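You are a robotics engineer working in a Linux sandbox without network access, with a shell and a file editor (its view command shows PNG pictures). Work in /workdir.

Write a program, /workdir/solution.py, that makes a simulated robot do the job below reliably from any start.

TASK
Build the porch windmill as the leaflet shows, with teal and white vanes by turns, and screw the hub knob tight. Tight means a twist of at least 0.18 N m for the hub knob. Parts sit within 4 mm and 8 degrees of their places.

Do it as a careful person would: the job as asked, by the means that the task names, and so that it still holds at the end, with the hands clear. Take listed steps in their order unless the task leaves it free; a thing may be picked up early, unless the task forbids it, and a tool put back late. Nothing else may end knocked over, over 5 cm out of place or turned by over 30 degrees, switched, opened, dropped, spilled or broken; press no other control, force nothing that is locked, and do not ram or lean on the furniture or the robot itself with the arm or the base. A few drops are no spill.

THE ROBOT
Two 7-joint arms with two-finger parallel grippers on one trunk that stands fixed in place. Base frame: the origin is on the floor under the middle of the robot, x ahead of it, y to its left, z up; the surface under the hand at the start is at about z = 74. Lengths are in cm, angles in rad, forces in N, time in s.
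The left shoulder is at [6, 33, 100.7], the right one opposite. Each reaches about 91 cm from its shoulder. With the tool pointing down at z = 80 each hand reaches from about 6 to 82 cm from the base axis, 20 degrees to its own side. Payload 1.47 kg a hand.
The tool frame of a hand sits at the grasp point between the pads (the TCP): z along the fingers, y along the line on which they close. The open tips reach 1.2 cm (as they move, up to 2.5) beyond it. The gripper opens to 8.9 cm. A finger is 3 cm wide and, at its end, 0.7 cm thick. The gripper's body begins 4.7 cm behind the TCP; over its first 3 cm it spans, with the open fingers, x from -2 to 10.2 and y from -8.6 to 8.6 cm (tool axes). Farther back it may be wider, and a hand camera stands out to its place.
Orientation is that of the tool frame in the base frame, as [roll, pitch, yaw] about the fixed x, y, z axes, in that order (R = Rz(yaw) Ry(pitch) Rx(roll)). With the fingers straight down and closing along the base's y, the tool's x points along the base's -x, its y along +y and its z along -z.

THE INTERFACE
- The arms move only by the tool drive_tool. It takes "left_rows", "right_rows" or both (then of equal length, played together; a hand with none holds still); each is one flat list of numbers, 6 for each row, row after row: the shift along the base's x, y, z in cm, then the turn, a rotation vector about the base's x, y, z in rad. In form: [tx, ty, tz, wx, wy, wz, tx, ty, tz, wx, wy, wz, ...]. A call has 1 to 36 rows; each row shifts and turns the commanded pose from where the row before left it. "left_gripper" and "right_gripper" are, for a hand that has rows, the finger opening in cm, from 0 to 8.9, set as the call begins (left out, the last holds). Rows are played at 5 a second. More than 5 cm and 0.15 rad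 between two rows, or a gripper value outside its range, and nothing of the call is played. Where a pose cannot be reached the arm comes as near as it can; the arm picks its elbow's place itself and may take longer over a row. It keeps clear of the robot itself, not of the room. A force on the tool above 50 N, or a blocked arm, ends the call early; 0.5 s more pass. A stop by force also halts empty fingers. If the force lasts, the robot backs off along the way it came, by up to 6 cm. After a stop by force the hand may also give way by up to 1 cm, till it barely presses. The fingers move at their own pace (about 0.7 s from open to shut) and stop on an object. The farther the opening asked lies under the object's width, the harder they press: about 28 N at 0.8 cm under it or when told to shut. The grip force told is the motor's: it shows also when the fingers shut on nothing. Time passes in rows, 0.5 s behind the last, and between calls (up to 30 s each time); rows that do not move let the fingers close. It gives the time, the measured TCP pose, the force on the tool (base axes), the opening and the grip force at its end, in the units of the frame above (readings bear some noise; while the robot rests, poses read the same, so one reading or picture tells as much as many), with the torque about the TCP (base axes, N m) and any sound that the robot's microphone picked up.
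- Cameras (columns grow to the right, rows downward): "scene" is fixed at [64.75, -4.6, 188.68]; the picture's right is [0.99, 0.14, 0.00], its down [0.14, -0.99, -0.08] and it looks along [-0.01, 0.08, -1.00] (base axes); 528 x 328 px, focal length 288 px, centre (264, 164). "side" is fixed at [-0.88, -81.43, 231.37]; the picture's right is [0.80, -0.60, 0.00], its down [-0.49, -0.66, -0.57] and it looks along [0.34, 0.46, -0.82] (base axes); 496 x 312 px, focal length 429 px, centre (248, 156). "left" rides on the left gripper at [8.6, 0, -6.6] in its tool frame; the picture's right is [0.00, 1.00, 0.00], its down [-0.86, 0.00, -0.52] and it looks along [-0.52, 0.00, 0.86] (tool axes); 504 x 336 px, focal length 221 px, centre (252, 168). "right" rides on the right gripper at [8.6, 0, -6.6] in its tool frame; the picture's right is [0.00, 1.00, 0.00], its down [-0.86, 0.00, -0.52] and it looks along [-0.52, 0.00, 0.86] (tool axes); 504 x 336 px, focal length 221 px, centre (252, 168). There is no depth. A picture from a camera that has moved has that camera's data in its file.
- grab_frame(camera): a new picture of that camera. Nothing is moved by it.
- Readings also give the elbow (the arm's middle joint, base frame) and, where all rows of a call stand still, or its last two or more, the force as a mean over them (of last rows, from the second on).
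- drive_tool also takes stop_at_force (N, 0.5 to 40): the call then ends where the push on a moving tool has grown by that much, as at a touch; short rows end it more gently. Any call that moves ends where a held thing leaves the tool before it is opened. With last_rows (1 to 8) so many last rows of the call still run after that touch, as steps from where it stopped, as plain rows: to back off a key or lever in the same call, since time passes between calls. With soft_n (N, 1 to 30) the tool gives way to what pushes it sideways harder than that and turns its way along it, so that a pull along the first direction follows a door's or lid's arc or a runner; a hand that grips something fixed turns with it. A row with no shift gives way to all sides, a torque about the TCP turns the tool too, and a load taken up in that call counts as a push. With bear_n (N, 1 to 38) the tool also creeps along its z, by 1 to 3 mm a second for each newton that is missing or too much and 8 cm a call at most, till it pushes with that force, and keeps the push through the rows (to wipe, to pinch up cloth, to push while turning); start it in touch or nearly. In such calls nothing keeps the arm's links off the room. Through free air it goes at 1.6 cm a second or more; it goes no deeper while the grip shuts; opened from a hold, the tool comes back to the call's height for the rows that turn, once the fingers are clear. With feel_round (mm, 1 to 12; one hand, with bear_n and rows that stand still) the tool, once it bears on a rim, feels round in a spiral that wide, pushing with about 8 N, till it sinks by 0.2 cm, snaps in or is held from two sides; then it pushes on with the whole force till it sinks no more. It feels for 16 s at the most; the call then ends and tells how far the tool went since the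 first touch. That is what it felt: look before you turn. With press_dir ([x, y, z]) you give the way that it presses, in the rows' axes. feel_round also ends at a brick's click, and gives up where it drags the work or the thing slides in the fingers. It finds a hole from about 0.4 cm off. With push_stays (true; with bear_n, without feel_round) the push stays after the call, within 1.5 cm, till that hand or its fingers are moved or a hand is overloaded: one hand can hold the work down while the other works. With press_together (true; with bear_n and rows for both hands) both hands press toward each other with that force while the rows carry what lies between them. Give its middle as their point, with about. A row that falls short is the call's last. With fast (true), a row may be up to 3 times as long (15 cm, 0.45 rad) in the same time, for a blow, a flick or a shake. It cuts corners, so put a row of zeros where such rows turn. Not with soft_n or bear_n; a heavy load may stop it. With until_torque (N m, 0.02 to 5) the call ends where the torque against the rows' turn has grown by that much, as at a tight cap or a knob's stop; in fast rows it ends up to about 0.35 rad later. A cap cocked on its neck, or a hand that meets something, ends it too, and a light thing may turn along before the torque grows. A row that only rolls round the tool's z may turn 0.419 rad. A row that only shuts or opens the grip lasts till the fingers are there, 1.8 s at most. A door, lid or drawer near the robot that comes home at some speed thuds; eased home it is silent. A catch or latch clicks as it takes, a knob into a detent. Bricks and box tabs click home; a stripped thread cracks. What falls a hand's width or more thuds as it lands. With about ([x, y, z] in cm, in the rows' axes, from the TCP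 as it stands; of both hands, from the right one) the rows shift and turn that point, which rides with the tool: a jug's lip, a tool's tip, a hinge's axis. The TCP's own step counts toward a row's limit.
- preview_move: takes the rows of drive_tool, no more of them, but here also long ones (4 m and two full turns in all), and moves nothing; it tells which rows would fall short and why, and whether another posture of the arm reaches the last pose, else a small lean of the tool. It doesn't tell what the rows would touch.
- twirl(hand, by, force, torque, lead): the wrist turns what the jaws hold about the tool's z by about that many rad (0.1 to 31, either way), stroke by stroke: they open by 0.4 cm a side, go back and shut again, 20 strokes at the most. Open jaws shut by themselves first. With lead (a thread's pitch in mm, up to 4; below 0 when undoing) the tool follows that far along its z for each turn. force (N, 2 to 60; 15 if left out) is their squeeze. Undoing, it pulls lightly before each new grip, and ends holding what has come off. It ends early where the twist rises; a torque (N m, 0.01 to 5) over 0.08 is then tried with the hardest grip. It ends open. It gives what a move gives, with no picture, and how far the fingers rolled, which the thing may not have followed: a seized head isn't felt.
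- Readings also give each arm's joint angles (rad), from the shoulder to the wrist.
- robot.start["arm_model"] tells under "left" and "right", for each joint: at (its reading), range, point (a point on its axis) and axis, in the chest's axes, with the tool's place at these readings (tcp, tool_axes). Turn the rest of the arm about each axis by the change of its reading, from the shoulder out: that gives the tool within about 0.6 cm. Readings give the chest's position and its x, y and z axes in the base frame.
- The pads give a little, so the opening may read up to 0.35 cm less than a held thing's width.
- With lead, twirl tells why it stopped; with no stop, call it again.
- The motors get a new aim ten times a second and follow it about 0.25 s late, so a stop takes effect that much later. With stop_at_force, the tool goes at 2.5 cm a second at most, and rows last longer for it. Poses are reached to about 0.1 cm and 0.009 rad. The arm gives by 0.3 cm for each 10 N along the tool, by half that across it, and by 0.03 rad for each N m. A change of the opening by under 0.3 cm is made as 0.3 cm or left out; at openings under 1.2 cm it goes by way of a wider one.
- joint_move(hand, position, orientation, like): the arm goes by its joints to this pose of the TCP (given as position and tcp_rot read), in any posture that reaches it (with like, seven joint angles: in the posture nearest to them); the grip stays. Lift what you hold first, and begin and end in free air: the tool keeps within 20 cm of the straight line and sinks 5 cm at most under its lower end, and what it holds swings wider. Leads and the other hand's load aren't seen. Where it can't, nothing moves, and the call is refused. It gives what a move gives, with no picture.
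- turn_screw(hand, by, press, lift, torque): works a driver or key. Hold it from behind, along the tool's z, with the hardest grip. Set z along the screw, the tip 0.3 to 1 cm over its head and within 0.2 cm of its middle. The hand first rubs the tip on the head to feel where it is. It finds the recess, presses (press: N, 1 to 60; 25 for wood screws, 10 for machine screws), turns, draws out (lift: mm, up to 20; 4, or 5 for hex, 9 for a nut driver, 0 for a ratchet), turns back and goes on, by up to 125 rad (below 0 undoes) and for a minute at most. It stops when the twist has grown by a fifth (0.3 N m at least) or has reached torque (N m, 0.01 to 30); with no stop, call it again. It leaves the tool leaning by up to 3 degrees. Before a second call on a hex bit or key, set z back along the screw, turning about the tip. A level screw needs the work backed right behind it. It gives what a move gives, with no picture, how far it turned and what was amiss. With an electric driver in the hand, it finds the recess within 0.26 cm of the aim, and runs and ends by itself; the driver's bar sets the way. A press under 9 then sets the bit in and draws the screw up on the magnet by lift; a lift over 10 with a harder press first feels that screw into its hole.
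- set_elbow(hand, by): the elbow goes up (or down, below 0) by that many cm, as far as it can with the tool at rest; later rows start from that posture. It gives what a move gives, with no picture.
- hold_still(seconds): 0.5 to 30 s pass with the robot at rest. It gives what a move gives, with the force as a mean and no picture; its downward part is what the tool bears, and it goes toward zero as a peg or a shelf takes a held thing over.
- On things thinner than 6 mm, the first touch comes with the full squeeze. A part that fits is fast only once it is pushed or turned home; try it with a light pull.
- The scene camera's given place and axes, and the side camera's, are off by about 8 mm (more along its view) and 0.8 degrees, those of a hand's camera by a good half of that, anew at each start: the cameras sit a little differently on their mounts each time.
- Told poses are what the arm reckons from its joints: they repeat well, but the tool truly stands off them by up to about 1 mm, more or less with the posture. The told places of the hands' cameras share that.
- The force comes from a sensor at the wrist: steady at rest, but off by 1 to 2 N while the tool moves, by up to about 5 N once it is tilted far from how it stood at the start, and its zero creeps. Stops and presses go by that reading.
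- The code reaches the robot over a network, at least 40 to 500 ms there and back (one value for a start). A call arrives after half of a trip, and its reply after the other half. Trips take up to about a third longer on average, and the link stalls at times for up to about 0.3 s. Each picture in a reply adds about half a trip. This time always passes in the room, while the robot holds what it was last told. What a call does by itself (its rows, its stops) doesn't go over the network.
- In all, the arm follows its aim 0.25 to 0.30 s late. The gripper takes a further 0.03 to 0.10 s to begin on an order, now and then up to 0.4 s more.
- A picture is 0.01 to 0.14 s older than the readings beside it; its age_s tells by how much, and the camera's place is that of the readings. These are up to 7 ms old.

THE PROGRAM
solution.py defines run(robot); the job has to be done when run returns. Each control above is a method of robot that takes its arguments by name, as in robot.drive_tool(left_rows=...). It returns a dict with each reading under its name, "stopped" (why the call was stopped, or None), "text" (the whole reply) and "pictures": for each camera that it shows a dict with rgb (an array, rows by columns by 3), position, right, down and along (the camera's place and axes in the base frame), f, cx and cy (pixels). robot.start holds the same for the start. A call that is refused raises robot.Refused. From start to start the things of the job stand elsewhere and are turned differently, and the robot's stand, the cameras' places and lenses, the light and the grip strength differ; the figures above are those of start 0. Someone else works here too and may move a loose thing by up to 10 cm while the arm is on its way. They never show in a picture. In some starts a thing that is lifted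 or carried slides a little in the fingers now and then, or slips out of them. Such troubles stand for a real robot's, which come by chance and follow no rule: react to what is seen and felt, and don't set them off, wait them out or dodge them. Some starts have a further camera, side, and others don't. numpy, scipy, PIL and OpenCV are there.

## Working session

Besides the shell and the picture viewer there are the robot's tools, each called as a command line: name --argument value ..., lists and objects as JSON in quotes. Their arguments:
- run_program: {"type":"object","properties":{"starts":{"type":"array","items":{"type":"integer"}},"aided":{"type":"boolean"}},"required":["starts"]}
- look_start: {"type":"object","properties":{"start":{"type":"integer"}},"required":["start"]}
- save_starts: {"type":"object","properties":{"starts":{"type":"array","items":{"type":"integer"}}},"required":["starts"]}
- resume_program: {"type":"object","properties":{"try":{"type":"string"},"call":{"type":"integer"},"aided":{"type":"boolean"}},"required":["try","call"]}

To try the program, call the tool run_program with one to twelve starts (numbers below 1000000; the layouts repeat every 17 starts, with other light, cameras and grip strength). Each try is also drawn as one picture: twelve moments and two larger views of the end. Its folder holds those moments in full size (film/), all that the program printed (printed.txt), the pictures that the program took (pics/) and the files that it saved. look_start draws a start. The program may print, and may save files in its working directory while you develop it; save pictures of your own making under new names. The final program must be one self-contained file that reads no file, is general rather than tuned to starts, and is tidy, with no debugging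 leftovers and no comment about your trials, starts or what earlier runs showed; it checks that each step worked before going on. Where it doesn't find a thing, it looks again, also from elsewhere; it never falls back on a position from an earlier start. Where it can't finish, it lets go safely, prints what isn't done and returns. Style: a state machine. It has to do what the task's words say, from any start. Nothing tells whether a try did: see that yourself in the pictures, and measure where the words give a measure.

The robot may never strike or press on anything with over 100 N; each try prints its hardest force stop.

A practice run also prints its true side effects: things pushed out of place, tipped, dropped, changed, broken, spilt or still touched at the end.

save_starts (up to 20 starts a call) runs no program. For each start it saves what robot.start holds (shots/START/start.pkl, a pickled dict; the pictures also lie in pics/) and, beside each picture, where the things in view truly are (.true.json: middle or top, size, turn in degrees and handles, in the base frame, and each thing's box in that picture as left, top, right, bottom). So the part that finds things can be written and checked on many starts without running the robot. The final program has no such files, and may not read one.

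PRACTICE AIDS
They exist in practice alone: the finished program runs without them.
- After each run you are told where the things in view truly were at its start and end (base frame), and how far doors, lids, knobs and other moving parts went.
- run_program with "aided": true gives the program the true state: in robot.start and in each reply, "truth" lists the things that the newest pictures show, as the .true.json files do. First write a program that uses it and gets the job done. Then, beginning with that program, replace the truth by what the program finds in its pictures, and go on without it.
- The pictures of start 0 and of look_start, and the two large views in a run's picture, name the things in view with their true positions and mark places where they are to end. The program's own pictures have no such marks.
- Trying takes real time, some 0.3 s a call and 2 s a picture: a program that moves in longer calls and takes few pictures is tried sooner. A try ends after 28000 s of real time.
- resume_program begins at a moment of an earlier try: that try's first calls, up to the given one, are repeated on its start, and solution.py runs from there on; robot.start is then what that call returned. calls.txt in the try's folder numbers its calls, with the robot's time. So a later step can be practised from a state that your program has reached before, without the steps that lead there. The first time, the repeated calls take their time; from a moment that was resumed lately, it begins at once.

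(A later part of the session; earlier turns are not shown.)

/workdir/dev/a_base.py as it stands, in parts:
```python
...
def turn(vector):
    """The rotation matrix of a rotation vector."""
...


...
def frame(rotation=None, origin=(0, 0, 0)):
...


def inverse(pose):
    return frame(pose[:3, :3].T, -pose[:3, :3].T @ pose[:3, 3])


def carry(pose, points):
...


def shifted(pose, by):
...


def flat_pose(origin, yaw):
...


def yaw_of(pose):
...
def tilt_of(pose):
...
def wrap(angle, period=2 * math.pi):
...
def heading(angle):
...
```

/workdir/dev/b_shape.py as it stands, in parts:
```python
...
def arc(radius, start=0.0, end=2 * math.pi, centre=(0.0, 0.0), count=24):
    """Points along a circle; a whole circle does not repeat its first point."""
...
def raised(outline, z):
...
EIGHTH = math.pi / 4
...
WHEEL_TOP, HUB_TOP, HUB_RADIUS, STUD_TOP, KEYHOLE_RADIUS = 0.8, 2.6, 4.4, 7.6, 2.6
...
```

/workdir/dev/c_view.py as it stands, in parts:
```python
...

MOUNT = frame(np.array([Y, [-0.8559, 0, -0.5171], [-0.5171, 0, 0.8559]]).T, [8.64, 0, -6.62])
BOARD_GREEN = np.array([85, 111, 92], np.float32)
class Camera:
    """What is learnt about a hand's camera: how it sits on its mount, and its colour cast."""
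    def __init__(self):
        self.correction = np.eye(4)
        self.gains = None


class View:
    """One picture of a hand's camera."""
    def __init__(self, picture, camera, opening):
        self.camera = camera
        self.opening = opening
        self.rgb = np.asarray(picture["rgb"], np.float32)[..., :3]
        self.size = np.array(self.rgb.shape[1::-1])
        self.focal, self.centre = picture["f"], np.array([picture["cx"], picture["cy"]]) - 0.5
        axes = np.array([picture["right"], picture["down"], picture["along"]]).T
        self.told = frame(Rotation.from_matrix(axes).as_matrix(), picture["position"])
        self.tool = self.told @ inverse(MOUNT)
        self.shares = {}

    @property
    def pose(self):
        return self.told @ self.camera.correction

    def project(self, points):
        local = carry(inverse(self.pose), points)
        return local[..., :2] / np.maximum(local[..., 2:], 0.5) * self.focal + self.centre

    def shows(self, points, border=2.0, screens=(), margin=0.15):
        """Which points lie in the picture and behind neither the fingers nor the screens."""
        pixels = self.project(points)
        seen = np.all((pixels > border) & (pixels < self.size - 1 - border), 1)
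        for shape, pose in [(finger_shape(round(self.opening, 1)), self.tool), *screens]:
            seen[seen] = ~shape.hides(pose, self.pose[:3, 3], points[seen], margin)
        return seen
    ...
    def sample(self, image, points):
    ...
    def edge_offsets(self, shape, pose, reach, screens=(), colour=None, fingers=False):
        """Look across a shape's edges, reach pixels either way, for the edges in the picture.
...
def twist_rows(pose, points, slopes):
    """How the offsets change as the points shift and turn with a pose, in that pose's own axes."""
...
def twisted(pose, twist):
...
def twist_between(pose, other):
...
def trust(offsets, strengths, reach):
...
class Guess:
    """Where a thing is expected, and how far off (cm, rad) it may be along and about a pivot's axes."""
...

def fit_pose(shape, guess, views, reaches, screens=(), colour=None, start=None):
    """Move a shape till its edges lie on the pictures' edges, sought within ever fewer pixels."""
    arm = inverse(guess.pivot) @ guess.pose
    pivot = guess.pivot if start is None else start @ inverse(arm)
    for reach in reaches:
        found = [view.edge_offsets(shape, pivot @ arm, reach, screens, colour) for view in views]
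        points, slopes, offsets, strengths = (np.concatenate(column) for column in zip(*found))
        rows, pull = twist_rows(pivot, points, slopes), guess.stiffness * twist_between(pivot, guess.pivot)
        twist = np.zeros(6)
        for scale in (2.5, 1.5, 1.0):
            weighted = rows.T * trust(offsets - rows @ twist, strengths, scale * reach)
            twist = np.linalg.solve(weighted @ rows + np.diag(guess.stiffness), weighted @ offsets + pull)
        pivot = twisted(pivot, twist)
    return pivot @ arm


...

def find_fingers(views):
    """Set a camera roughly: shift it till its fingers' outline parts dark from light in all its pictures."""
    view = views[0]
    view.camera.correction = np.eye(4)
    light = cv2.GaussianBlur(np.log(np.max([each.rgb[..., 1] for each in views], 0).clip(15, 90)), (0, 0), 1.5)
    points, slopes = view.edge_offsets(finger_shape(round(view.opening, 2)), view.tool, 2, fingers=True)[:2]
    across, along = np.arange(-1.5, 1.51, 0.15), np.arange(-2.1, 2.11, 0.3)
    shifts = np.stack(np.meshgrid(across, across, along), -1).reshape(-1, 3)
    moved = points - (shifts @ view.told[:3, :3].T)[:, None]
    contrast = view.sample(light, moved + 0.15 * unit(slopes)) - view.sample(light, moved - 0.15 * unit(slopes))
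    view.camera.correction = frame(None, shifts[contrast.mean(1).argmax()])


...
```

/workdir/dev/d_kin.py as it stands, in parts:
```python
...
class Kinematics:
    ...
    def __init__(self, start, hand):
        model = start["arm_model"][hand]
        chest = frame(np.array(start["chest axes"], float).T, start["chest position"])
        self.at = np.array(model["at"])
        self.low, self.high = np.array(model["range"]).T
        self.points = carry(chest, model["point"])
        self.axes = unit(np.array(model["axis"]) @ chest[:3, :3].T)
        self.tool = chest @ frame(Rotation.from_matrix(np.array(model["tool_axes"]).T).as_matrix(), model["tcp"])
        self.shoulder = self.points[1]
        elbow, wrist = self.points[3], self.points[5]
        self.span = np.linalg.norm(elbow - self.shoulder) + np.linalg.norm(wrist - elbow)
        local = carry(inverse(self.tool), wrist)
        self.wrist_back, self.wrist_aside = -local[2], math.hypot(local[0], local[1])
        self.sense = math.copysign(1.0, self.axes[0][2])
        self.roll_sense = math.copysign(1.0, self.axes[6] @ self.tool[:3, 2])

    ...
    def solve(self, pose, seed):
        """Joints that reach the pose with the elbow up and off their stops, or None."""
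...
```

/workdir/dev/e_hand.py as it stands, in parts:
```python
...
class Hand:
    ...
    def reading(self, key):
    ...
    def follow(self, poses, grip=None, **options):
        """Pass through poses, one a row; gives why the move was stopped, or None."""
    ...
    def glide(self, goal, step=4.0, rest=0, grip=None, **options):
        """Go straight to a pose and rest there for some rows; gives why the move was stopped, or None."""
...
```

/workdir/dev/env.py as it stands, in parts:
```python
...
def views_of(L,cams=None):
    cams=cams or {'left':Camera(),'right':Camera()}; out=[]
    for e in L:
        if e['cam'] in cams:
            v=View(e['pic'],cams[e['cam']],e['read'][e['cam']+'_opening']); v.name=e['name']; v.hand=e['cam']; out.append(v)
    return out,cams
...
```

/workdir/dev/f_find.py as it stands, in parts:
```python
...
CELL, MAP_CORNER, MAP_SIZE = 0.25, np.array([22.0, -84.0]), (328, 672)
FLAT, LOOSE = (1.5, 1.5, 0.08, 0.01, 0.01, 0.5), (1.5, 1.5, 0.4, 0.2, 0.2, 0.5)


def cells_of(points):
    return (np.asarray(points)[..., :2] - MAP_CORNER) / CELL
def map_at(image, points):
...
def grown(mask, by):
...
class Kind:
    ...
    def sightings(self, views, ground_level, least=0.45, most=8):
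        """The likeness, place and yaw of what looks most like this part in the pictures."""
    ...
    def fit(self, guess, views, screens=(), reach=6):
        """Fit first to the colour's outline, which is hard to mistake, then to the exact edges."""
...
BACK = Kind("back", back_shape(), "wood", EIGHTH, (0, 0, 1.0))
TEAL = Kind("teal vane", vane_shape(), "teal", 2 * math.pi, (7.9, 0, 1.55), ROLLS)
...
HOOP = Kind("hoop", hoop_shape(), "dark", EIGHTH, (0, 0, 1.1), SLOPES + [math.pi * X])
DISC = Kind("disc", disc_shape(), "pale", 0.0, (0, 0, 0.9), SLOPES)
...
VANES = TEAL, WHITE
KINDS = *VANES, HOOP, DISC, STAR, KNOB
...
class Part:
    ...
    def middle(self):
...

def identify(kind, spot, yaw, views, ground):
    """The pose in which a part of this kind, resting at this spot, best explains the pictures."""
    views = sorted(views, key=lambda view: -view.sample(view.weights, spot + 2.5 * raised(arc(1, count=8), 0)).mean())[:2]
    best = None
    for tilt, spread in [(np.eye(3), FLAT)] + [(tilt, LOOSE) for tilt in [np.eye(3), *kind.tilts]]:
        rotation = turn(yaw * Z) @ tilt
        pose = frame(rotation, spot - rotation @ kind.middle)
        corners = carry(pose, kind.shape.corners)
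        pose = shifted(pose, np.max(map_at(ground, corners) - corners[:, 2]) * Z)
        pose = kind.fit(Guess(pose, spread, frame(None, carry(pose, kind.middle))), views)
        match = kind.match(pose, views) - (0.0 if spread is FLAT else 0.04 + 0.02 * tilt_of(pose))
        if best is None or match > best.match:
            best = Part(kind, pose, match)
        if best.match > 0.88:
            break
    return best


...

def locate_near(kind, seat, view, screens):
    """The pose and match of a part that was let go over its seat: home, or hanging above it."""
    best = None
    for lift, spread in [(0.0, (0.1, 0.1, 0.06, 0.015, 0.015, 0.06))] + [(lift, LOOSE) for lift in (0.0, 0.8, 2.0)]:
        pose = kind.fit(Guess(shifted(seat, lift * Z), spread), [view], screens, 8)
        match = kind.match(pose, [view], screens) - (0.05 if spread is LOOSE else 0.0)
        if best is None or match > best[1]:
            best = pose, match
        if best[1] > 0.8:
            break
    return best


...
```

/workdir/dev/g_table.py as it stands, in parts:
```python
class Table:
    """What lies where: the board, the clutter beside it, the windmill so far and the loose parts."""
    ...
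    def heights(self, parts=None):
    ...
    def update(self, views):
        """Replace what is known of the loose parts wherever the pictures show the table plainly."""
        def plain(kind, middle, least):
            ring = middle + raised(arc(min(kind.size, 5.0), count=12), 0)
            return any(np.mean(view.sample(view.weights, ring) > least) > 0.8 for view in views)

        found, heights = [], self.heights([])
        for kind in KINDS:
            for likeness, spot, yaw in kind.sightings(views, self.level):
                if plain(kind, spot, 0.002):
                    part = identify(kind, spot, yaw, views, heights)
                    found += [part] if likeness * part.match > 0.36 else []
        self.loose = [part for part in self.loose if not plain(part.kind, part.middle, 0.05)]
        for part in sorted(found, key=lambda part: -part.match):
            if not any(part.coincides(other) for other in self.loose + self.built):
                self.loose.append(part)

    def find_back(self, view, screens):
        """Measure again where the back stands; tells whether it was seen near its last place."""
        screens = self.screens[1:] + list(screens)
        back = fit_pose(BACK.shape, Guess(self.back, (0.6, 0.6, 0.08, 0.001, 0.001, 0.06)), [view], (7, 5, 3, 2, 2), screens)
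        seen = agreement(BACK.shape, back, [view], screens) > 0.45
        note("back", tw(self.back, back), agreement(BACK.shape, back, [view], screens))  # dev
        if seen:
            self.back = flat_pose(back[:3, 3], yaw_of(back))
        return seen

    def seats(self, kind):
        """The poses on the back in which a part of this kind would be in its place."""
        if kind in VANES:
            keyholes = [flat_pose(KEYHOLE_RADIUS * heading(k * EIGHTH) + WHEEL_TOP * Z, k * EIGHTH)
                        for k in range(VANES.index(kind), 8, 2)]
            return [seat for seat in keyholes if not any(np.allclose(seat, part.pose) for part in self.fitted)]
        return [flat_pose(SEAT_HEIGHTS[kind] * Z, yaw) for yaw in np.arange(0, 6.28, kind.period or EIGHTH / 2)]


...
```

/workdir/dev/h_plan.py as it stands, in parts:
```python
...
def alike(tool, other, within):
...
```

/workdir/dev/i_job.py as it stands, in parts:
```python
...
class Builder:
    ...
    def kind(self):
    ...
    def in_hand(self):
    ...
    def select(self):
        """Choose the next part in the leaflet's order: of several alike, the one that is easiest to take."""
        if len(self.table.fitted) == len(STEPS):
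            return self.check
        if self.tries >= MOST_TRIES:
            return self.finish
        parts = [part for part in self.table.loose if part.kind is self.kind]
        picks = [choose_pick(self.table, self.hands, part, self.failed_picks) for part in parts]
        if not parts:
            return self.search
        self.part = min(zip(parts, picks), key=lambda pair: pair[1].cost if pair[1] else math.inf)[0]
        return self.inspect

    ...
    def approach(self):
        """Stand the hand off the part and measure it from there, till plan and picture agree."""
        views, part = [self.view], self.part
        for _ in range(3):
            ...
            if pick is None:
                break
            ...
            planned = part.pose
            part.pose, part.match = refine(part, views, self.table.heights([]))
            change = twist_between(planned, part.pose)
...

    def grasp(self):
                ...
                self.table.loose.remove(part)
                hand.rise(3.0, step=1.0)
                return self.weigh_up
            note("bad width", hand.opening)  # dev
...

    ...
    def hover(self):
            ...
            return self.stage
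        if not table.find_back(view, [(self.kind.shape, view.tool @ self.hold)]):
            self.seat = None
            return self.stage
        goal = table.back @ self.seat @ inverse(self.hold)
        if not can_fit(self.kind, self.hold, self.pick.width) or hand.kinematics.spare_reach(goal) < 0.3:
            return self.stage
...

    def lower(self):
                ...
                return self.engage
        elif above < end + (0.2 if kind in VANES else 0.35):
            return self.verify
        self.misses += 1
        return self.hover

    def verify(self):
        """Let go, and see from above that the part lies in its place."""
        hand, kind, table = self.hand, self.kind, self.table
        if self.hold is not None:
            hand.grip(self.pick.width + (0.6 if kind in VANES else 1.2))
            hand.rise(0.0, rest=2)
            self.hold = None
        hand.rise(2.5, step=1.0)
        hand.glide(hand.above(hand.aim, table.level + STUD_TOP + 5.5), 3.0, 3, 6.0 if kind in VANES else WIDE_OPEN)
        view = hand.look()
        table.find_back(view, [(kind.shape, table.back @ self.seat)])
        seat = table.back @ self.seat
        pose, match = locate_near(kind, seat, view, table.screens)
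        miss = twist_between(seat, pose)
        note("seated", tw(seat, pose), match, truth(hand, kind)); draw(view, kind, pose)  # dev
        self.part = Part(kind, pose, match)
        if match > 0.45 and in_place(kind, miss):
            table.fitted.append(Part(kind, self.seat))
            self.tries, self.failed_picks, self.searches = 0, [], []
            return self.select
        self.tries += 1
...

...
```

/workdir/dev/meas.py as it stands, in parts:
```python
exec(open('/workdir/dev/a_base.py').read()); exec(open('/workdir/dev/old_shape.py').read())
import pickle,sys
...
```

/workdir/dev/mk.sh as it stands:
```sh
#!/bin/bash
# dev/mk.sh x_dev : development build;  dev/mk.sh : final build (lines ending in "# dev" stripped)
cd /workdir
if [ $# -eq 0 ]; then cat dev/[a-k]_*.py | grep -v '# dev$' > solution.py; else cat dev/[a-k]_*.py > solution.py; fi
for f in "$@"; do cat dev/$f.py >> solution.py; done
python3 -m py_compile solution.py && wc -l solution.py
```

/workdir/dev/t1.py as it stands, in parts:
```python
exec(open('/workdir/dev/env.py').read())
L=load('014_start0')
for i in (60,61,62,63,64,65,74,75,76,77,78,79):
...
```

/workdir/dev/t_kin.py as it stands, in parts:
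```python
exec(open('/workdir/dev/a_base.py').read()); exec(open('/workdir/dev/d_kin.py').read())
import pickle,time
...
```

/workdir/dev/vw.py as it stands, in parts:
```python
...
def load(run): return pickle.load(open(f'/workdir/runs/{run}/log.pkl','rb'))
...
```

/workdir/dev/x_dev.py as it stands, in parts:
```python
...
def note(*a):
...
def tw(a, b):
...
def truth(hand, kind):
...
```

View /workdir/tmp/a.png

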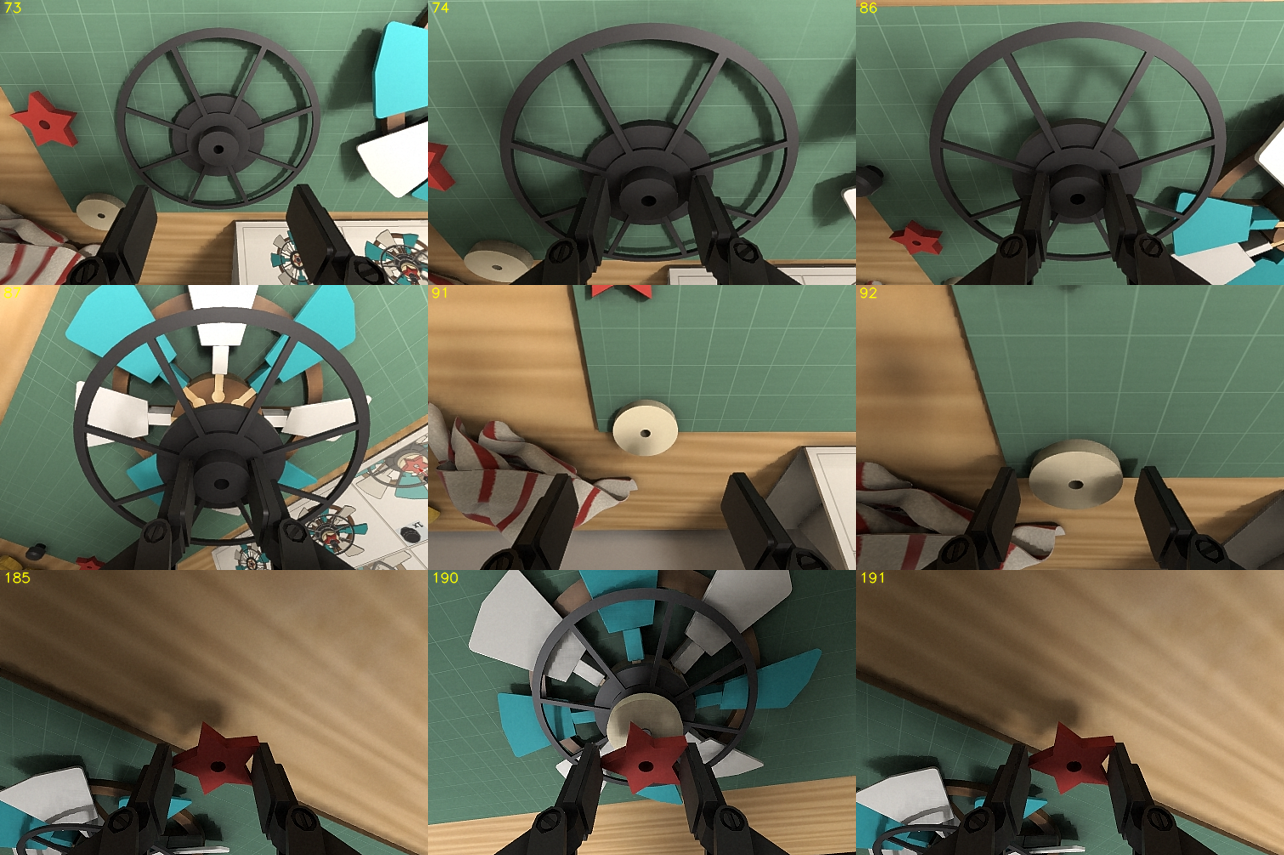

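```bash
cd /workdir && python3 - <<'EOF'
import re
def sub(f,a,b,n=1):
    s=open(f).read(); assert s.count(a)>=1,(f,a); open(f,'w').write(s.replace(a,b) if n==0 else s.replace(a,b,n))
sub('dev/a_base.py','''def inverse(pose):''','''def squared_up(pose):
    """A pose with the rounding errors taken out of its rotation."""
    return frame(Rotation.from_matrix(pose[:3, :3]).as_matrix(), pose[:3, 3])


def inverse(pose):''')
sub('dev/c_view.py','''MOUNT = frame(np.array([Y, [-0.8559, 0, -0.5171], [-0.5171, 0, 0.8559]]).T, [8.64, 0, -6.62])''',
'''MOUNT = squared_up(frame(np.array([Y, [-0.8559, 0, -0.5171], [-0.5171, 0, 0.8559]]).T, [8.64, 0, -6.62]))''')
sub('dev/c_view.py','''frame(Rotation.from_matrix(axes).as_matrix(), picture["position"])''','''squared_up(frame(axes, picture["position"]))''')
sub('dev/c_view.py','''        pivot = twisted(pivot, twist)
    return pivot @ arm''','''        pivot = twisted(pivot, twist)
    return squared_up(pivot @ arm)''')
sub('dev/d_kin.py','''chest = frame(np.array(start["chest axes"], float).T, start["chest position"])''','''chest = squared_up(frame(np.array(start["chest axes"], float).T, start["chest position"]))''')
sub('dev/d_kin.py','''chest @ frame(Rotation.from_matrix(np.array(model["tool_axes"]).T).as_matrix(), model["tcp"])''','''chest @ squared_up(frame(np.array(model["tool_axes"]).T, model["tcp"]))''')
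EOF
cat > dev/t2.py <<'EOF'
exec(open('/workdir/dev/env.py').read())
L=load('014_start0')
def view(i):
    e=L[i]; c=Camera(); c.correction=e['correction']; c.gains=e['gains']
    return View(e['pic'],c,e['read'][e['cam']+'_opening'])
PLAY={True:(0.04,0.04,0.03,0.02,0.015,0.035),False:(0.04,0.04,0.03,0.004,0.004,0.1)}
def fit_assembly(back0, fitted, view, screens, sched):
    back=back0; rel=[p.pose for p in fitted]
    stiff=np.concatenate([(0.8,0.8,0.08,0.001,0.001,0.1)]+[PLAY[p.kind in VANES] for p in fitted])**-2.
    for reach,col in sched:
        parts=[Part(BACK,back)]+[Part(p.kind,back@r) for p,r in zip(fitted,rel)]
        R=[];O=[];S=[]
        for k,p in enumerate(parts):
            others=[o.screen for o in parts if o is not p]+list(screens)
            P,sl,o,s=view.edge_offsets(p.kind.shape,p.pose,reach,others,p.kind.colour if col else None)
            rows=np.zeros((len(P),len(stiff))); rows[:,:6]=twist_rows(back,P,sl); rows[:,6*k:6*k+6]=twist_rows(p.pose,P,sl)
            R.append(rows);O.append(o);S.append(s)
        rows,o,s=map(np.concatenate,(R,O,S))
        pull=stiff*np.concatenate([twist_between(back,back0)]+[twist_between(r,p.pose) for p,r in zip(fitted,rel)])
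        t=np.zeros(len(stiff))
        for sc in (2.5,1.5,1.0):
            W=rows.T*trust(o-rows@t,s,sc*reach); t=np.linalg.solve(W@rows+np.diag(stiff),W@o+pull)
        t=t.reshape(-1,6); back=twisted(back,t[0]); rel=[twisted(r,x) for r,x in zip(rel,t[1:])]
    parts=[Part(BACK,back)]+[Part(p.kind,back@r) for p,r in zip(fitted,rel)]
    ag=[]
    for p in parts:
        others=[o.screen for o in parts if o is not p]+list(screens)
        for col in (None,p.kind.colour):
            P,sl,o,s=view.edge_offsets(p.kind.shape,p.pose,2,others,col)
            ag.append((np.sum(np.minimum(2*s,1)*(np.abs(o)<(1.1 if col else .8))),len(o)))
    return back,parts,np.array(ag).reshape(-1,2,2)
def seat(k): return flat_pose(KEYHOLE_RADIUS*heading(k*EIGHTH)+WHEEL_TOP*Z,k*EIGHTH)
KN={k.name:k for k in KINDS}
order=[0,6,2,4,7,1,5,3]
rng=np.random.default_rng(0)
def go(i,n,back,extra=()):
    v=view(i); fitted=[Part(VANES[k%2],seat(k)) for k in order[:n]]+list(extra)
    scr=[(KN[a].shape,squared_up(p)) for a,p in L[i].get('fits',[])]
    out=[]
    for d in (0,0.5,1.0):
        a=rng.uniform(0,6.28); b0=back@flat_pose(d*heading(a),0.07*d*rng.choice([-1,1]))
        t=time.time(); b,parts,ag=fit_assembly(b0,fitted,v,scr,[(12,1),(8,1),(5,1),(3,1),(3,0),(2,0),(2,0)])
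        out.append('%6.2f %5.2f %5.2f %5.1f a%.2f/%.2f'%(*b[:3,3],np.degrees(yaw_of(b)),ag[:,0,0].sum()/ag[:,0,1].sum(),ag[:,1,0].sum()/ag[:,1,1].sum()))
    T=[(t['centre'][:2],t['yaw']) for t in L[i]['truth'] if 'back' in t['name']]
    print(i,n,' | '.join(out),T,'%.1fs'%(time.time()-t))
B0=flat_pose([63.48,2.12,74.94],0); B1=flat_pose([63.2,2.45,74.94],-0.055)
for i,n in [(12,0),(13,0),(18,1),(19,1),(24,2),(30,3),(31,3),(38,4),(39,4),(44,5),(50,6),(51,6)]: go(i,n,B0)
for i in (60,61,62,63,70,71): go(i,7,B1)
for i in (76,77,78,87,88,89): go(i,8,B1)
H=[Part(HOOP,flat_pose(2.6*Z,0.05))]
for i in (94,100,106,112): go(i,8,B1,H)
H.append(Part(DISC,flat_pose(5*Z,0)))
for i in (184,190,196,202,208): go(i,8,B1,H)
EOF
python3 dev/t2.py
```

```text
12 0  63.45  2.08 74.88  -0.4 a0.99/0.67 |  63.45  2.08 74.88  -0.4 a0.99/0.67 |  63.45  2.08 74.88  -0.4 a0.99/0.67 [([63.5, 2.1], -90.0)] 0.0s
13 0  63.46  2.07 74.88  -0.4 a0.97/0.68 |  63.46  2.07 74.88  -0.4 a0.97/0.68 |  63.46  2.07 74.88  -0.4 a0.97/0.68 [([63.5, 2.1], -90.0)] 0.0s
18 1  63.45  2.10 74.93  -0.3 a0.97/0.67 |  63.45  2.10 74.93  -0.3 a0.97/0.67 |  63.45  2.10 74.94  -0.3 a0.97/0.67 [([63.5, 2.1], -90.0)] 0.0s
19 1  63.45  2.11 74.94  -0.3 a0.97/0.68 |  63.45  2.11 74.94  -0.3 a0.97/0.68 |  63.45  2.11 74.94  -0.3 a0.97/0.68 [([63.5, 2.1], -90.0)] 0.0s
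24 2  63.48  2.10 74.88  -0.4 a0.89/0.76 |  63.48  2.10 74.88  -0.4 a0.89/0.76 |  63.48  2.10 74.88  -0.4 a0.89/0.76 [([63.5, 2.1], -90.0)] 0.1s
30 3  63.45  2.12 74.93  -0.4 a0.93/0.74 |  63.45  2.12 74.93  -0.4 a0.93/0.74 |  63.45  2.12 74.93  -0.4 a0.93/0.74 [([63.5, 2.1], -90.0)] 0.1s
31 3  63.45  2.12 74.92  -0.4 a0.91/0.75 |  63.45  2.12 74.92  -0.4 a0.91/0.75 |  63.45  2.12 74.92  -0.4 a0.91/0.75 [([63.5, 2.1], -90.0)] 0.1s
38 4  63.45  2.13 74.97  -0.4 a0.97/0.72 |  63.45  2.13 74.97  -0.4 a0.97/0.72 |  63.45  2.14 74.97  -0.4 a0.97/0.72 [([63.5, 2.1], -90.0)] 0.1s
39 4  63.44  2.14 74.96  -0.4 a0.93/0.78 |  63.44  2.14 74.96  -0.4 a0.93/0.78 |  63.44  2.14 74.96  -0.4 a0.93/0.78 [([63.5, 2.1], -90.0)] 0.1s
44 5  63.48  2.09 74.87  -0.4 a0.89/0.72 |  63.48  2.09 74.87  -0.4 a0.89/0.72 |  63.48  2.09 74.87  -0.4 a0.89/0.72 [([63.5, 2.1], -90.0)] 0.2s
50 6  63.44  2.13 74.91  -0.1 a0.96/0.71 |  63.44  2.13 74.91  -0.2 a0.96/0.71 |  63.44  2.13 74.91  -0.2 a0.96/0.71 [([63.5, 2.1], -90.0)] 0.2s
51 6  63.44  2.15 74.93  -0.4 a0.93/0.76 |  63.44  2.15 74.93  -0.4 a0.93/0.76 |  63.44  2.15 74.93  -0.4 a0.93/0.76 [([63.5, 2.1], -90.0)] 0.2s
60 7  63.12  2.45 74.95  -2.7 a0.91/0.70 |  63.12  2.45 74.95  -2.7 a0.91/0.70 |  63.12  2.45 74.95  -2.7 a0.91/0.70 [([63.1, 2.4], -93.0)] 0.2s
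61 7  63.11  2.45 74.97  -2.8 a0.91/0.69 |  63.11  2.45 74.97  -2.7 a0.91/0.69 |  63.11  2.45 74.97  -2.8 a0.91/0.69 [([63.1, 2.4], -93.0)] 0.2s
62 7  63.11  2.45 74.98  -2.6 a0.92/0.68 |  63.11  2.45 74.98  -2.6 a0.92/0.68 |  63.11  2.45 74.98  -2.6 a0.92/0.68 [([63.1, 2.4], -93.0)] 0.2s
63 7  63.12  2.45 74.98  -2.7 a0.91/0.69 |  63.12  2.45 74.98  -2.7 a0.91/0.69 |  63.12  2.45 74.98  -2.7 a0.91/0.69 [([63.1, 2.4], -93.0)] 0.2s
70 7  63.13  2.44 74.91  -3.0 a0.93/0.71 |  63.13  2.44 74.91  -2.9 a0.93/0.71 |  63.13  2.44 74.91  -2.9 a0.93/0.71 [([63.1, 2.4], -93.0)] 0.2s
71 7  63.13  2.48 74.90  -2.4 a0.88/0.75 |  63.13  2.48 74.90  -2.3 a0.88/0.75 |  63.13  2.48 74.90  -2.4 a0.88/0.75 [([63.1, 2.4], -93.0)] 0.2s
76 8  63.17  2.50 74.96  -3.0 a0.73/0.60 |  63.17  2.50 74.96  -3.0 a0.73/0.60 |  63.17  2.50 74.96  -3.0 a0.73/0.60 [([63.1, 2.4], -93.0)] 0.2s
77 8  63.15  2.49 74.96  -2.9 a0.72/0.61 |  63.15  2.49 74.96  -2.9 a0.72/0.61 |  63.15  2.49 74.96  -2.9 a0.72/0.61 [([63.1, 2.4], -93.0)] 0.3s
78 8  63.14  2.48 74.95  -2.9 a0.72/0.61 |  63.14  2.48 74.95  -2.8 a0.72/0.61 |  63.14  2.48 74.94  -3.1 a0.73/0.61 [([63.2, 2.4], -93.0)] 0.2s
87 8  63.14  2.51 74.98  -3.0 a0.73/0.62 |  63.14  2.51 74.98  -2.9 a0.72/0.62 |  63.14  2.51 74.98  -2.9 a0.73/0.62 [([63.2, 2.4], -93.0)] 0.3s
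88 8  63.16  2.48 74.97  -2.8 a0.74/0.64 |  63.16  2.48 74.97  -2.8 a0.74/0.64 |  63.16  2.48 74.97  -2.8 a0.74/0.64 [([63.2, 2.4], -93.0)] 0.3s
89 8  63.15  2.51 74.97  -3.0 a0.85/0.69 |  63.15  2.51 74.97  -3.0 a0.86/0.69 |  63.15  2.51 74.97  -3.0 a0.85/0.68 [([63.2, 2.4], -93.0)] 0.2s
94 8  63.11  2.51 74.98  -2.3 a0.73/0.57 |  63.11  2.51 74.98  -2.3 a0.73/0.57 |  63.12  2.51 74.98  -2.3 a0.71/0.57 [([63.2, 2.4], -93.0)] 0.3s
100 8  63.14  2.47 74.92  -2.5 a0.74/0.51 |  63.14  2.47 74.92  -2.5 a0.74/0.51 |  63.14  2.48 74.93  -2.5 a0.66/0.48 [([63.2, 2.4], -93.0)] 0.3s
106 8  63.12  2.48 74.92  -2.5 a0.73/0.51 |  63.12  2.48 74.92  -2.4 a0.73/0.51 |  63.12  2.48 74.92  -2.5 a0.69/0.51 [([63.2, 2.4], -93.0)] 0.3s
112 8  63.11  2.49 74.94  -2.4 a0.73/0.51 |  63.11  2.49 74.94  -2.3 a0.72/0.51 |  63.11  2.49 74.94  -2.5 a0.70/0.50 [([63.2, 2.4], -93.0)] 0.3s
184 8  63.11  2.45 74.92  -2.8 a0.71/0.58 |  63.11  2.45 74.92  -2.9 a0.68/0.58 |  63.11  2.45 74.91  -2.8 a0.69/0.57 [([63.2, 2.4], -93.0)] 0.3s
190 8  63.12  2.46 74.92  -2.8 a0.68/0.57 |  63.12  2.46 74.92  -2.9 a0.69/0.57 |  63.12  2.47 74.93  -2.7 a0.63/0.51 [([63.2, 2.4], -93.0)] 0.4s
196 8  63.12  2.46 74.89  -2.7 a0.71/0.59 |  63.12  2.46 74.89  -2.8 a0.72/0.59 |  63.12  2.46 74.89  -2.8 a0.72/0.59 [([63.2, 2.4], -93.0)] 0.3s
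202 8  63.13  2.48 74.90  -2.7 a0.71/0.58 |  63.13  2.48 74.90  -2.7 a0.68/0.58 |  63.13  2.47 74.90  -2.7 a0.70/0.58 [([63.2, 2.4], -93.0)] 0.3s
208 8  63.14  2.47 74.90  -2.9 a0.71/0.58 |  63.14  2.47 74.90  -2.9 a0.71/0.58 |  63.14  2.47 74.90  -2.8 a0.66/0.55 [([63.2, 2.4], -93.0)] 0.4s
```

```bash
cd /workdir
cat > dev/ed.py <<'EOF'
def sub(f,a,b):
    f='/workdir/dev/'+f+'.py'; s=open(f).read(); assert s.count(a)==1,(f,s.count(a),a); open(f,'w').write(s.replace(a,b))
def between(f,a,b,new):
    f='/workdir/dev/'+f+'.py'; s=open(f).read(); assert s.count(a)==1,(f,s.count(a),a); i=s.index(a); j=s.index(b,i+1) if b else len(s); open(f,'w').write(s[:i]+new+s[j:])
EOF
python3 - <<'EOF'
exec(open('/workdir/dev/ed.py').read())
between('f_find','def identify(','def locate_near(','''def resting(kind, spot, rotation, floor, eye):
    """The pose of a part that is seen toward a spot from the eye and lies on a map of heights."""
    pose = frame(rotation, spot - rotation @ kind.middle)
    corners = carry(pose, kind.shape.corners)
    rise = np.max(map_at(floor, corners) - corners[:, 2])
    return shifted(pose, rise * (eye - spot) / (eye - spot)[2])


def identify(kind, spot, yaw, views, floors):
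    """The pose in which a part of this kind, resting at this spot, best explains the pictures."""
    views = sorted(views, key=lambda view: -view.sample(view.weights, spot + 2.5 * raised(arc(1, count=8), 0)).mean())[:2]
    best = None
    for tilt, spread in [(np.eye(3), FLAT)] + [(tilt, LOOSE) for tilt in [np.eye(3), *kind.tilts]]:
        poses = [resting(kind, spot, turn(yaw * Z) @ tilt, floor, views[0].pose[:3, 3]) for floor in floors]
        for pose in poses[:1] + [pose for pose in poses[1:] if pose[2, 3] > poses[0][2, 3] + 0.5]:
            pose = kind.fit(Guess(pose, spread, frame(None, carry(pose, kind.middle))), views)
            match = kind.match(pose, views) - (0.0 if spread is FLAT else 0.04 + 0.02 * tilt_of(pose))
            if best is None or match > best.match:
                best = Part(kind, pose, match)
            if best.match > 0.88:
                return best
    return best


def refine(part, views, floors):
    """A part's pose and its match, measured anew with a further picture."""
    kind, views = part.kind, views[-3:]
    pose = kind.fit(Guess(part.pose, LOOSE, frame(None, part.middle)), views, reach=8)
    fresh = identify(kind, carry(pose, kind.middle), yaw_of(pose), views, floors)
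    match = kind.match(pose, views) - 0.04 - 0.02 * tilt_of(pose)
    return (pose, match) if match > fresh.match else (fresh.pose, fresh.match)


def fit_assembly(expected, fitted, view, screens):
    """Fit the back and the parts on it together, each part within its play; gives the back's pose and the match."""
    def edges(reach, coloured):
        parts = [Part(BACK, back)] + [Part(part.kind, back @ pose) for part, pose in zip(fitted, poses)]
        return [(part.pose, *view.edge_offsets(part.kind.shape, part.pose, reach,
                                               [other.screen for other in parts if other is not part] + screens,
                                               part.kind.colour if coloured else None)) for part in parts]

    back, poses = expected, [part.pose for part in fitted]
    stiffness = np.concatenate([BACK_PLAY] + [VANE_PLAY if part.kind in VANES else STUD_PLAY for part in fitted]) ** -2
    for reach, coloured in ((12, True), (8, True), (5, True), (3, True), (3, False), (2, False), (2, False)):
        found, blocks = edges(reach, coloured), []
        for index, (pose, points, slopes, _, _) in enumerate(found):
            blocks.append(np.zeros((len(points), len(stiffness))))
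            blocks[-1][:, :6] = twist_rows(back, points, slopes)
            blocks[-1][:, 6 * index:6 * index + 6] = twist_rows(pose, points, slopes)
        offsets, strengths = (np.concatenate([row[k] for row in found]) for k in (3, 4))
        pull = [twist_between(back, expected)] + [twist_between(pose, part.pose) for part, pose in zip(fitted, poses)]
        twists = robust_step(np.concatenate(blocks), offsets, strengths, reach, stiffness, np.concatenate(pull)).reshape(-1, 6)
        back, poses = twisted(back, twists[0]), [twisted(pose, twist) for pose, twist in zip(poses, twists[1:])]
    return flat_pose(back[:3, 3], yaw_of(back)), share_on_edges(edges(2, False), 0.8)


''')
sub('f_find','''(1.5, 1.5, 0.4, 0.2, 0.2, 0.5)
''','''(1.5, 1.5, 0.4, 0.2, 0.2, 0.5)
BACK_PLAY = 0.8, 0.8, 0.08, 0.001, 0.001, 0.1
VANE_PLAY, STUD_PLAY = (0.04, 0.04, 0.03, 0.02, 0.015, 0.035), (0.04, 0.04, 0.03, 0.004, 0.004, 0.1)
''')
between('c_view','def fit_pose(','def find_fingers(','''def robust_step(rows, offsets, strengths, reach, stiffness, pull):
    """The change that best removes the offsets, ignoring strays, against springs that pull toward a guess."""
    step = np.zeros(len(pull))
    for scale in (2.5, 1.5, 1.0):
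        weighted = rows.T * trust(offsets - rows @ step, strengths, scale * reach)
        step = np.linalg.solve(weighted @ rows + np.diag(stiffness), weighted @ offsets + stiffness * pull)
    return step


def fit_pose(shape, guess, views, reaches, screens=(), colour=None, start=None):
    """Move a shape till its edges lie on the pictures' edges, sought within ever fewer pixels."""
    arm = inverse(guess.pivot) @ guess.pose
    pivot = guess.pivot if start is None else start @ inverse(arm)
    for reach in reaches:
        found = [view.edge_offsets(shape, pivot @ arm, reach, screens, colour) for view in views]
        points, slopes, offsets, strengths = (np.concatenate(column) for column in zip(*found))
        rows, pull = twist_rows(pivot, points, slopes), twist_between(pivot, guess.pivot)
        pivot = twisted(pivot, robust_step(rows, offsets, strengths, reach, guess.stiffness, pull))
    return squared_up(pivot @ arm)


def share_on_edges(found, within):
    """The share of edge points that have an edge of the picture within so many pixels."""
    offsets, strengths = (np.concatenate([row[k] for row in found]) for k in (-2, -1))
    return float(np.sum(np.minimum(2 * strengths, 1) * (np.abs(offsets) < within)) / max(len(offsets), 30))


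def agreement(shape, pose, views, screens=(), colour=None):
    return share_on_edges([view.edge_offsets(shape, pose, 2, screens, colour) for view in views], 1.1 if colour else 0.8)


''')
between('g_table','    def find_back(','    def seats(','''    def measure(self, view, screens=()):
        """Measure again where the windmill stands, looking further if it was moved; tells whether it is seen."""
        for expected in self.whereabouts(view):
            back, match = fit_assembly(expected, self.fitted, view, list(screens))
            note("back", tw(self.back, back), match)  # dev
            if match > 0.55:
                self.back = back
                return True
        return False

    def whereabouts(self, view):
        """Where the back was last, and then wherever the picture hints at it or at a teal vane on it."""
        def standing(spot, yaw, period):
            return flat_pose([*spot[:2], self.level], yaw_of(self.back) + wrap(yaw - yaw_of(self.back), period))

        yield standing(self.back[:3, 3], yaw_of(self.back), EIGHTH)
        for _, spot, yaw in TEAL.sightings([view], self.level + WHEEL_TOP, 0.3) if self.fitted else ():
            yield standing(spot - (KEYHOLE_RADIUS + TEAL.middle[0]) * heading(yaw), yaw, 2 * EIGHTH)
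        for _, spot, yaw in BACK.sightings([view], self.level, 0.1, 2):
            yield standing(spot, yaw, EIGHTH)

    def way_out(self, part):
        """The shortest level shift that brings a part out from under whatever overhangs it."""
        tops = grown(np.where(self.heights() > self.level + 0.1, self.heights(), 0), 0.3)
        points = carry(part.pose, part.kind.shape.edges[::4, 0])
        shifts = [0 * X] + [length * heading(k * EIGHTH / 2) for length in np.arange(0.5, 6, 0.5) for k in range(16)]
        covered = [np.sum(map_at(tops, points + shift) > points[:, 2] + 0.3) for shift in shifts]
        return shifts[np.argmin(covered)]

''')
sub('g_table','''found, heights = [], self.heights([])''','''found, floors = [], self.floors''')
sub('g_table','''views, heights)''','''views, floors)''')
sub('g_table','''    @property
    def safe_height(self):''','''    @property
    def floors(self):
        """What a loose part may lie on."""
        return self.ground, self.heights([])

    @property
    def safe_height(self):''')
sub('i_job','self.table.heights([]))','self.table.floors)')
sub('i_job','''        if not table.find_back(view, [(self.kind.shape, view.tool @ self.hold)]):
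            self.seat = None
            return self.stage
        goal = table.back @ self.seat @ inverse(self.hold)
''','''        before = table.back
        if not table.measure(view, [(self.kind.shape, view.tool @ self.hold)]):
            return self.stage
        if not alike(before, table.back, 1.5):
            return self.weigh_up
        goal = table.back @ self.seat @ inverse(self.hold)
''')
sub('i_job','table.find_back(view, [(kind.shape, table.back @ self.seat)])','table.measure(view, [(kind.shape, table.back @ self.seat)])')
sub('i_job','''                hand.rise(3.0, step=1.0)
                return self.weigh_up''','''                slide = self.table.way_out(part)
                if slide.any():
                    note("slide", slide)  # dev
                    hand.glide(shifted(hand.aim, slide + 0.1 * Z), 0.5, stop_at_force=8)
                hand.rise(3.0, step=1.0)
                return self.weigh_up''')
sub('i_job','''        self.part = min(zip(parts, picks), key=lambda pair: pair[1].cost if pair[1] else math.inf)[0]
        return self.inspect''','''        costs = [(pick.cost if pick else 99) + (0.5 * np.linalg.norm(part.middle - self.part.middle) if self.tries else 0)
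                 for part, pick in zip(parts, picks)]
        self.part = parts[np.argmin(costs)]
        return self.inspect''')
sub('i_job','''        elif above < end + (0.2 if kind in VANES else 0.35):
            return self.verify
        self.misses += 1
        return self.hover
''','''        elif above < end + (0.2 if kind in VANES else 0.35):
            return self.verify
        elif kind not in VANES and above < rim + 0.2:
            return self.ease
        self.misses += 1
        return self.hover

    def ease(self):
        """Where the part catches on the stud, bear on it lightly and feel round till it sinks."""
        hand = self.hand
        goal = self.table.back @ self.seat @ inverse(self.hold)
        for radius in (0.08, 0.13, 0.18, 0.1):
            centre = shifted(goal, (hand.pose[2, 3] - goal[2, 3] - 0.25) * Z)
            for first in (0, 4):
                hand.follow([shifted(centre, radius * heading(k * EIGHTH)) for k in range(first, first + 5)])
                note("ease", radius, hand.pose[:3, 3] - centre[:3, 3], hand.reading("ft_force"))  # dev
                if hand.pose[2, 3] < centre[2, 3] + 0.12:
                    break
            hand.glide(shifted(hand.aim, (goal[2, 3] + 0.05 - hand.aim[2, 3]) * Z), 0.25, 1, stop_at_force=5)
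            note("eased", hand.pose[:3, 3] - goal[:3, 3], truth(hand, self.kind))  # dev
            if hand.pose[2, 3] < goal[2, 3] + 0.4 or not self.in_hand():
                return self.verify
        self.misses += 1
        return self.hover
''')
EOF
dev/mk.sh x_dev; grep -n '^4[5-9][0-9] ' runs/014_start0/calls.txt | head -0; awk '$2>495 && $2<505' runs/014_start0/calls.txt
```

```text
1744 solution.py
336 496.9 s drive_tool
337 497.1 s grab_frame
338 498.5 s drive_tool
339 499.8 s drive_tool
340 501.1 s drive_tool
341 502.8 s drive_tool
342 503.0 s grab_frame
343 503.3 s grab_frame
344 504.5 s drive_tool
```

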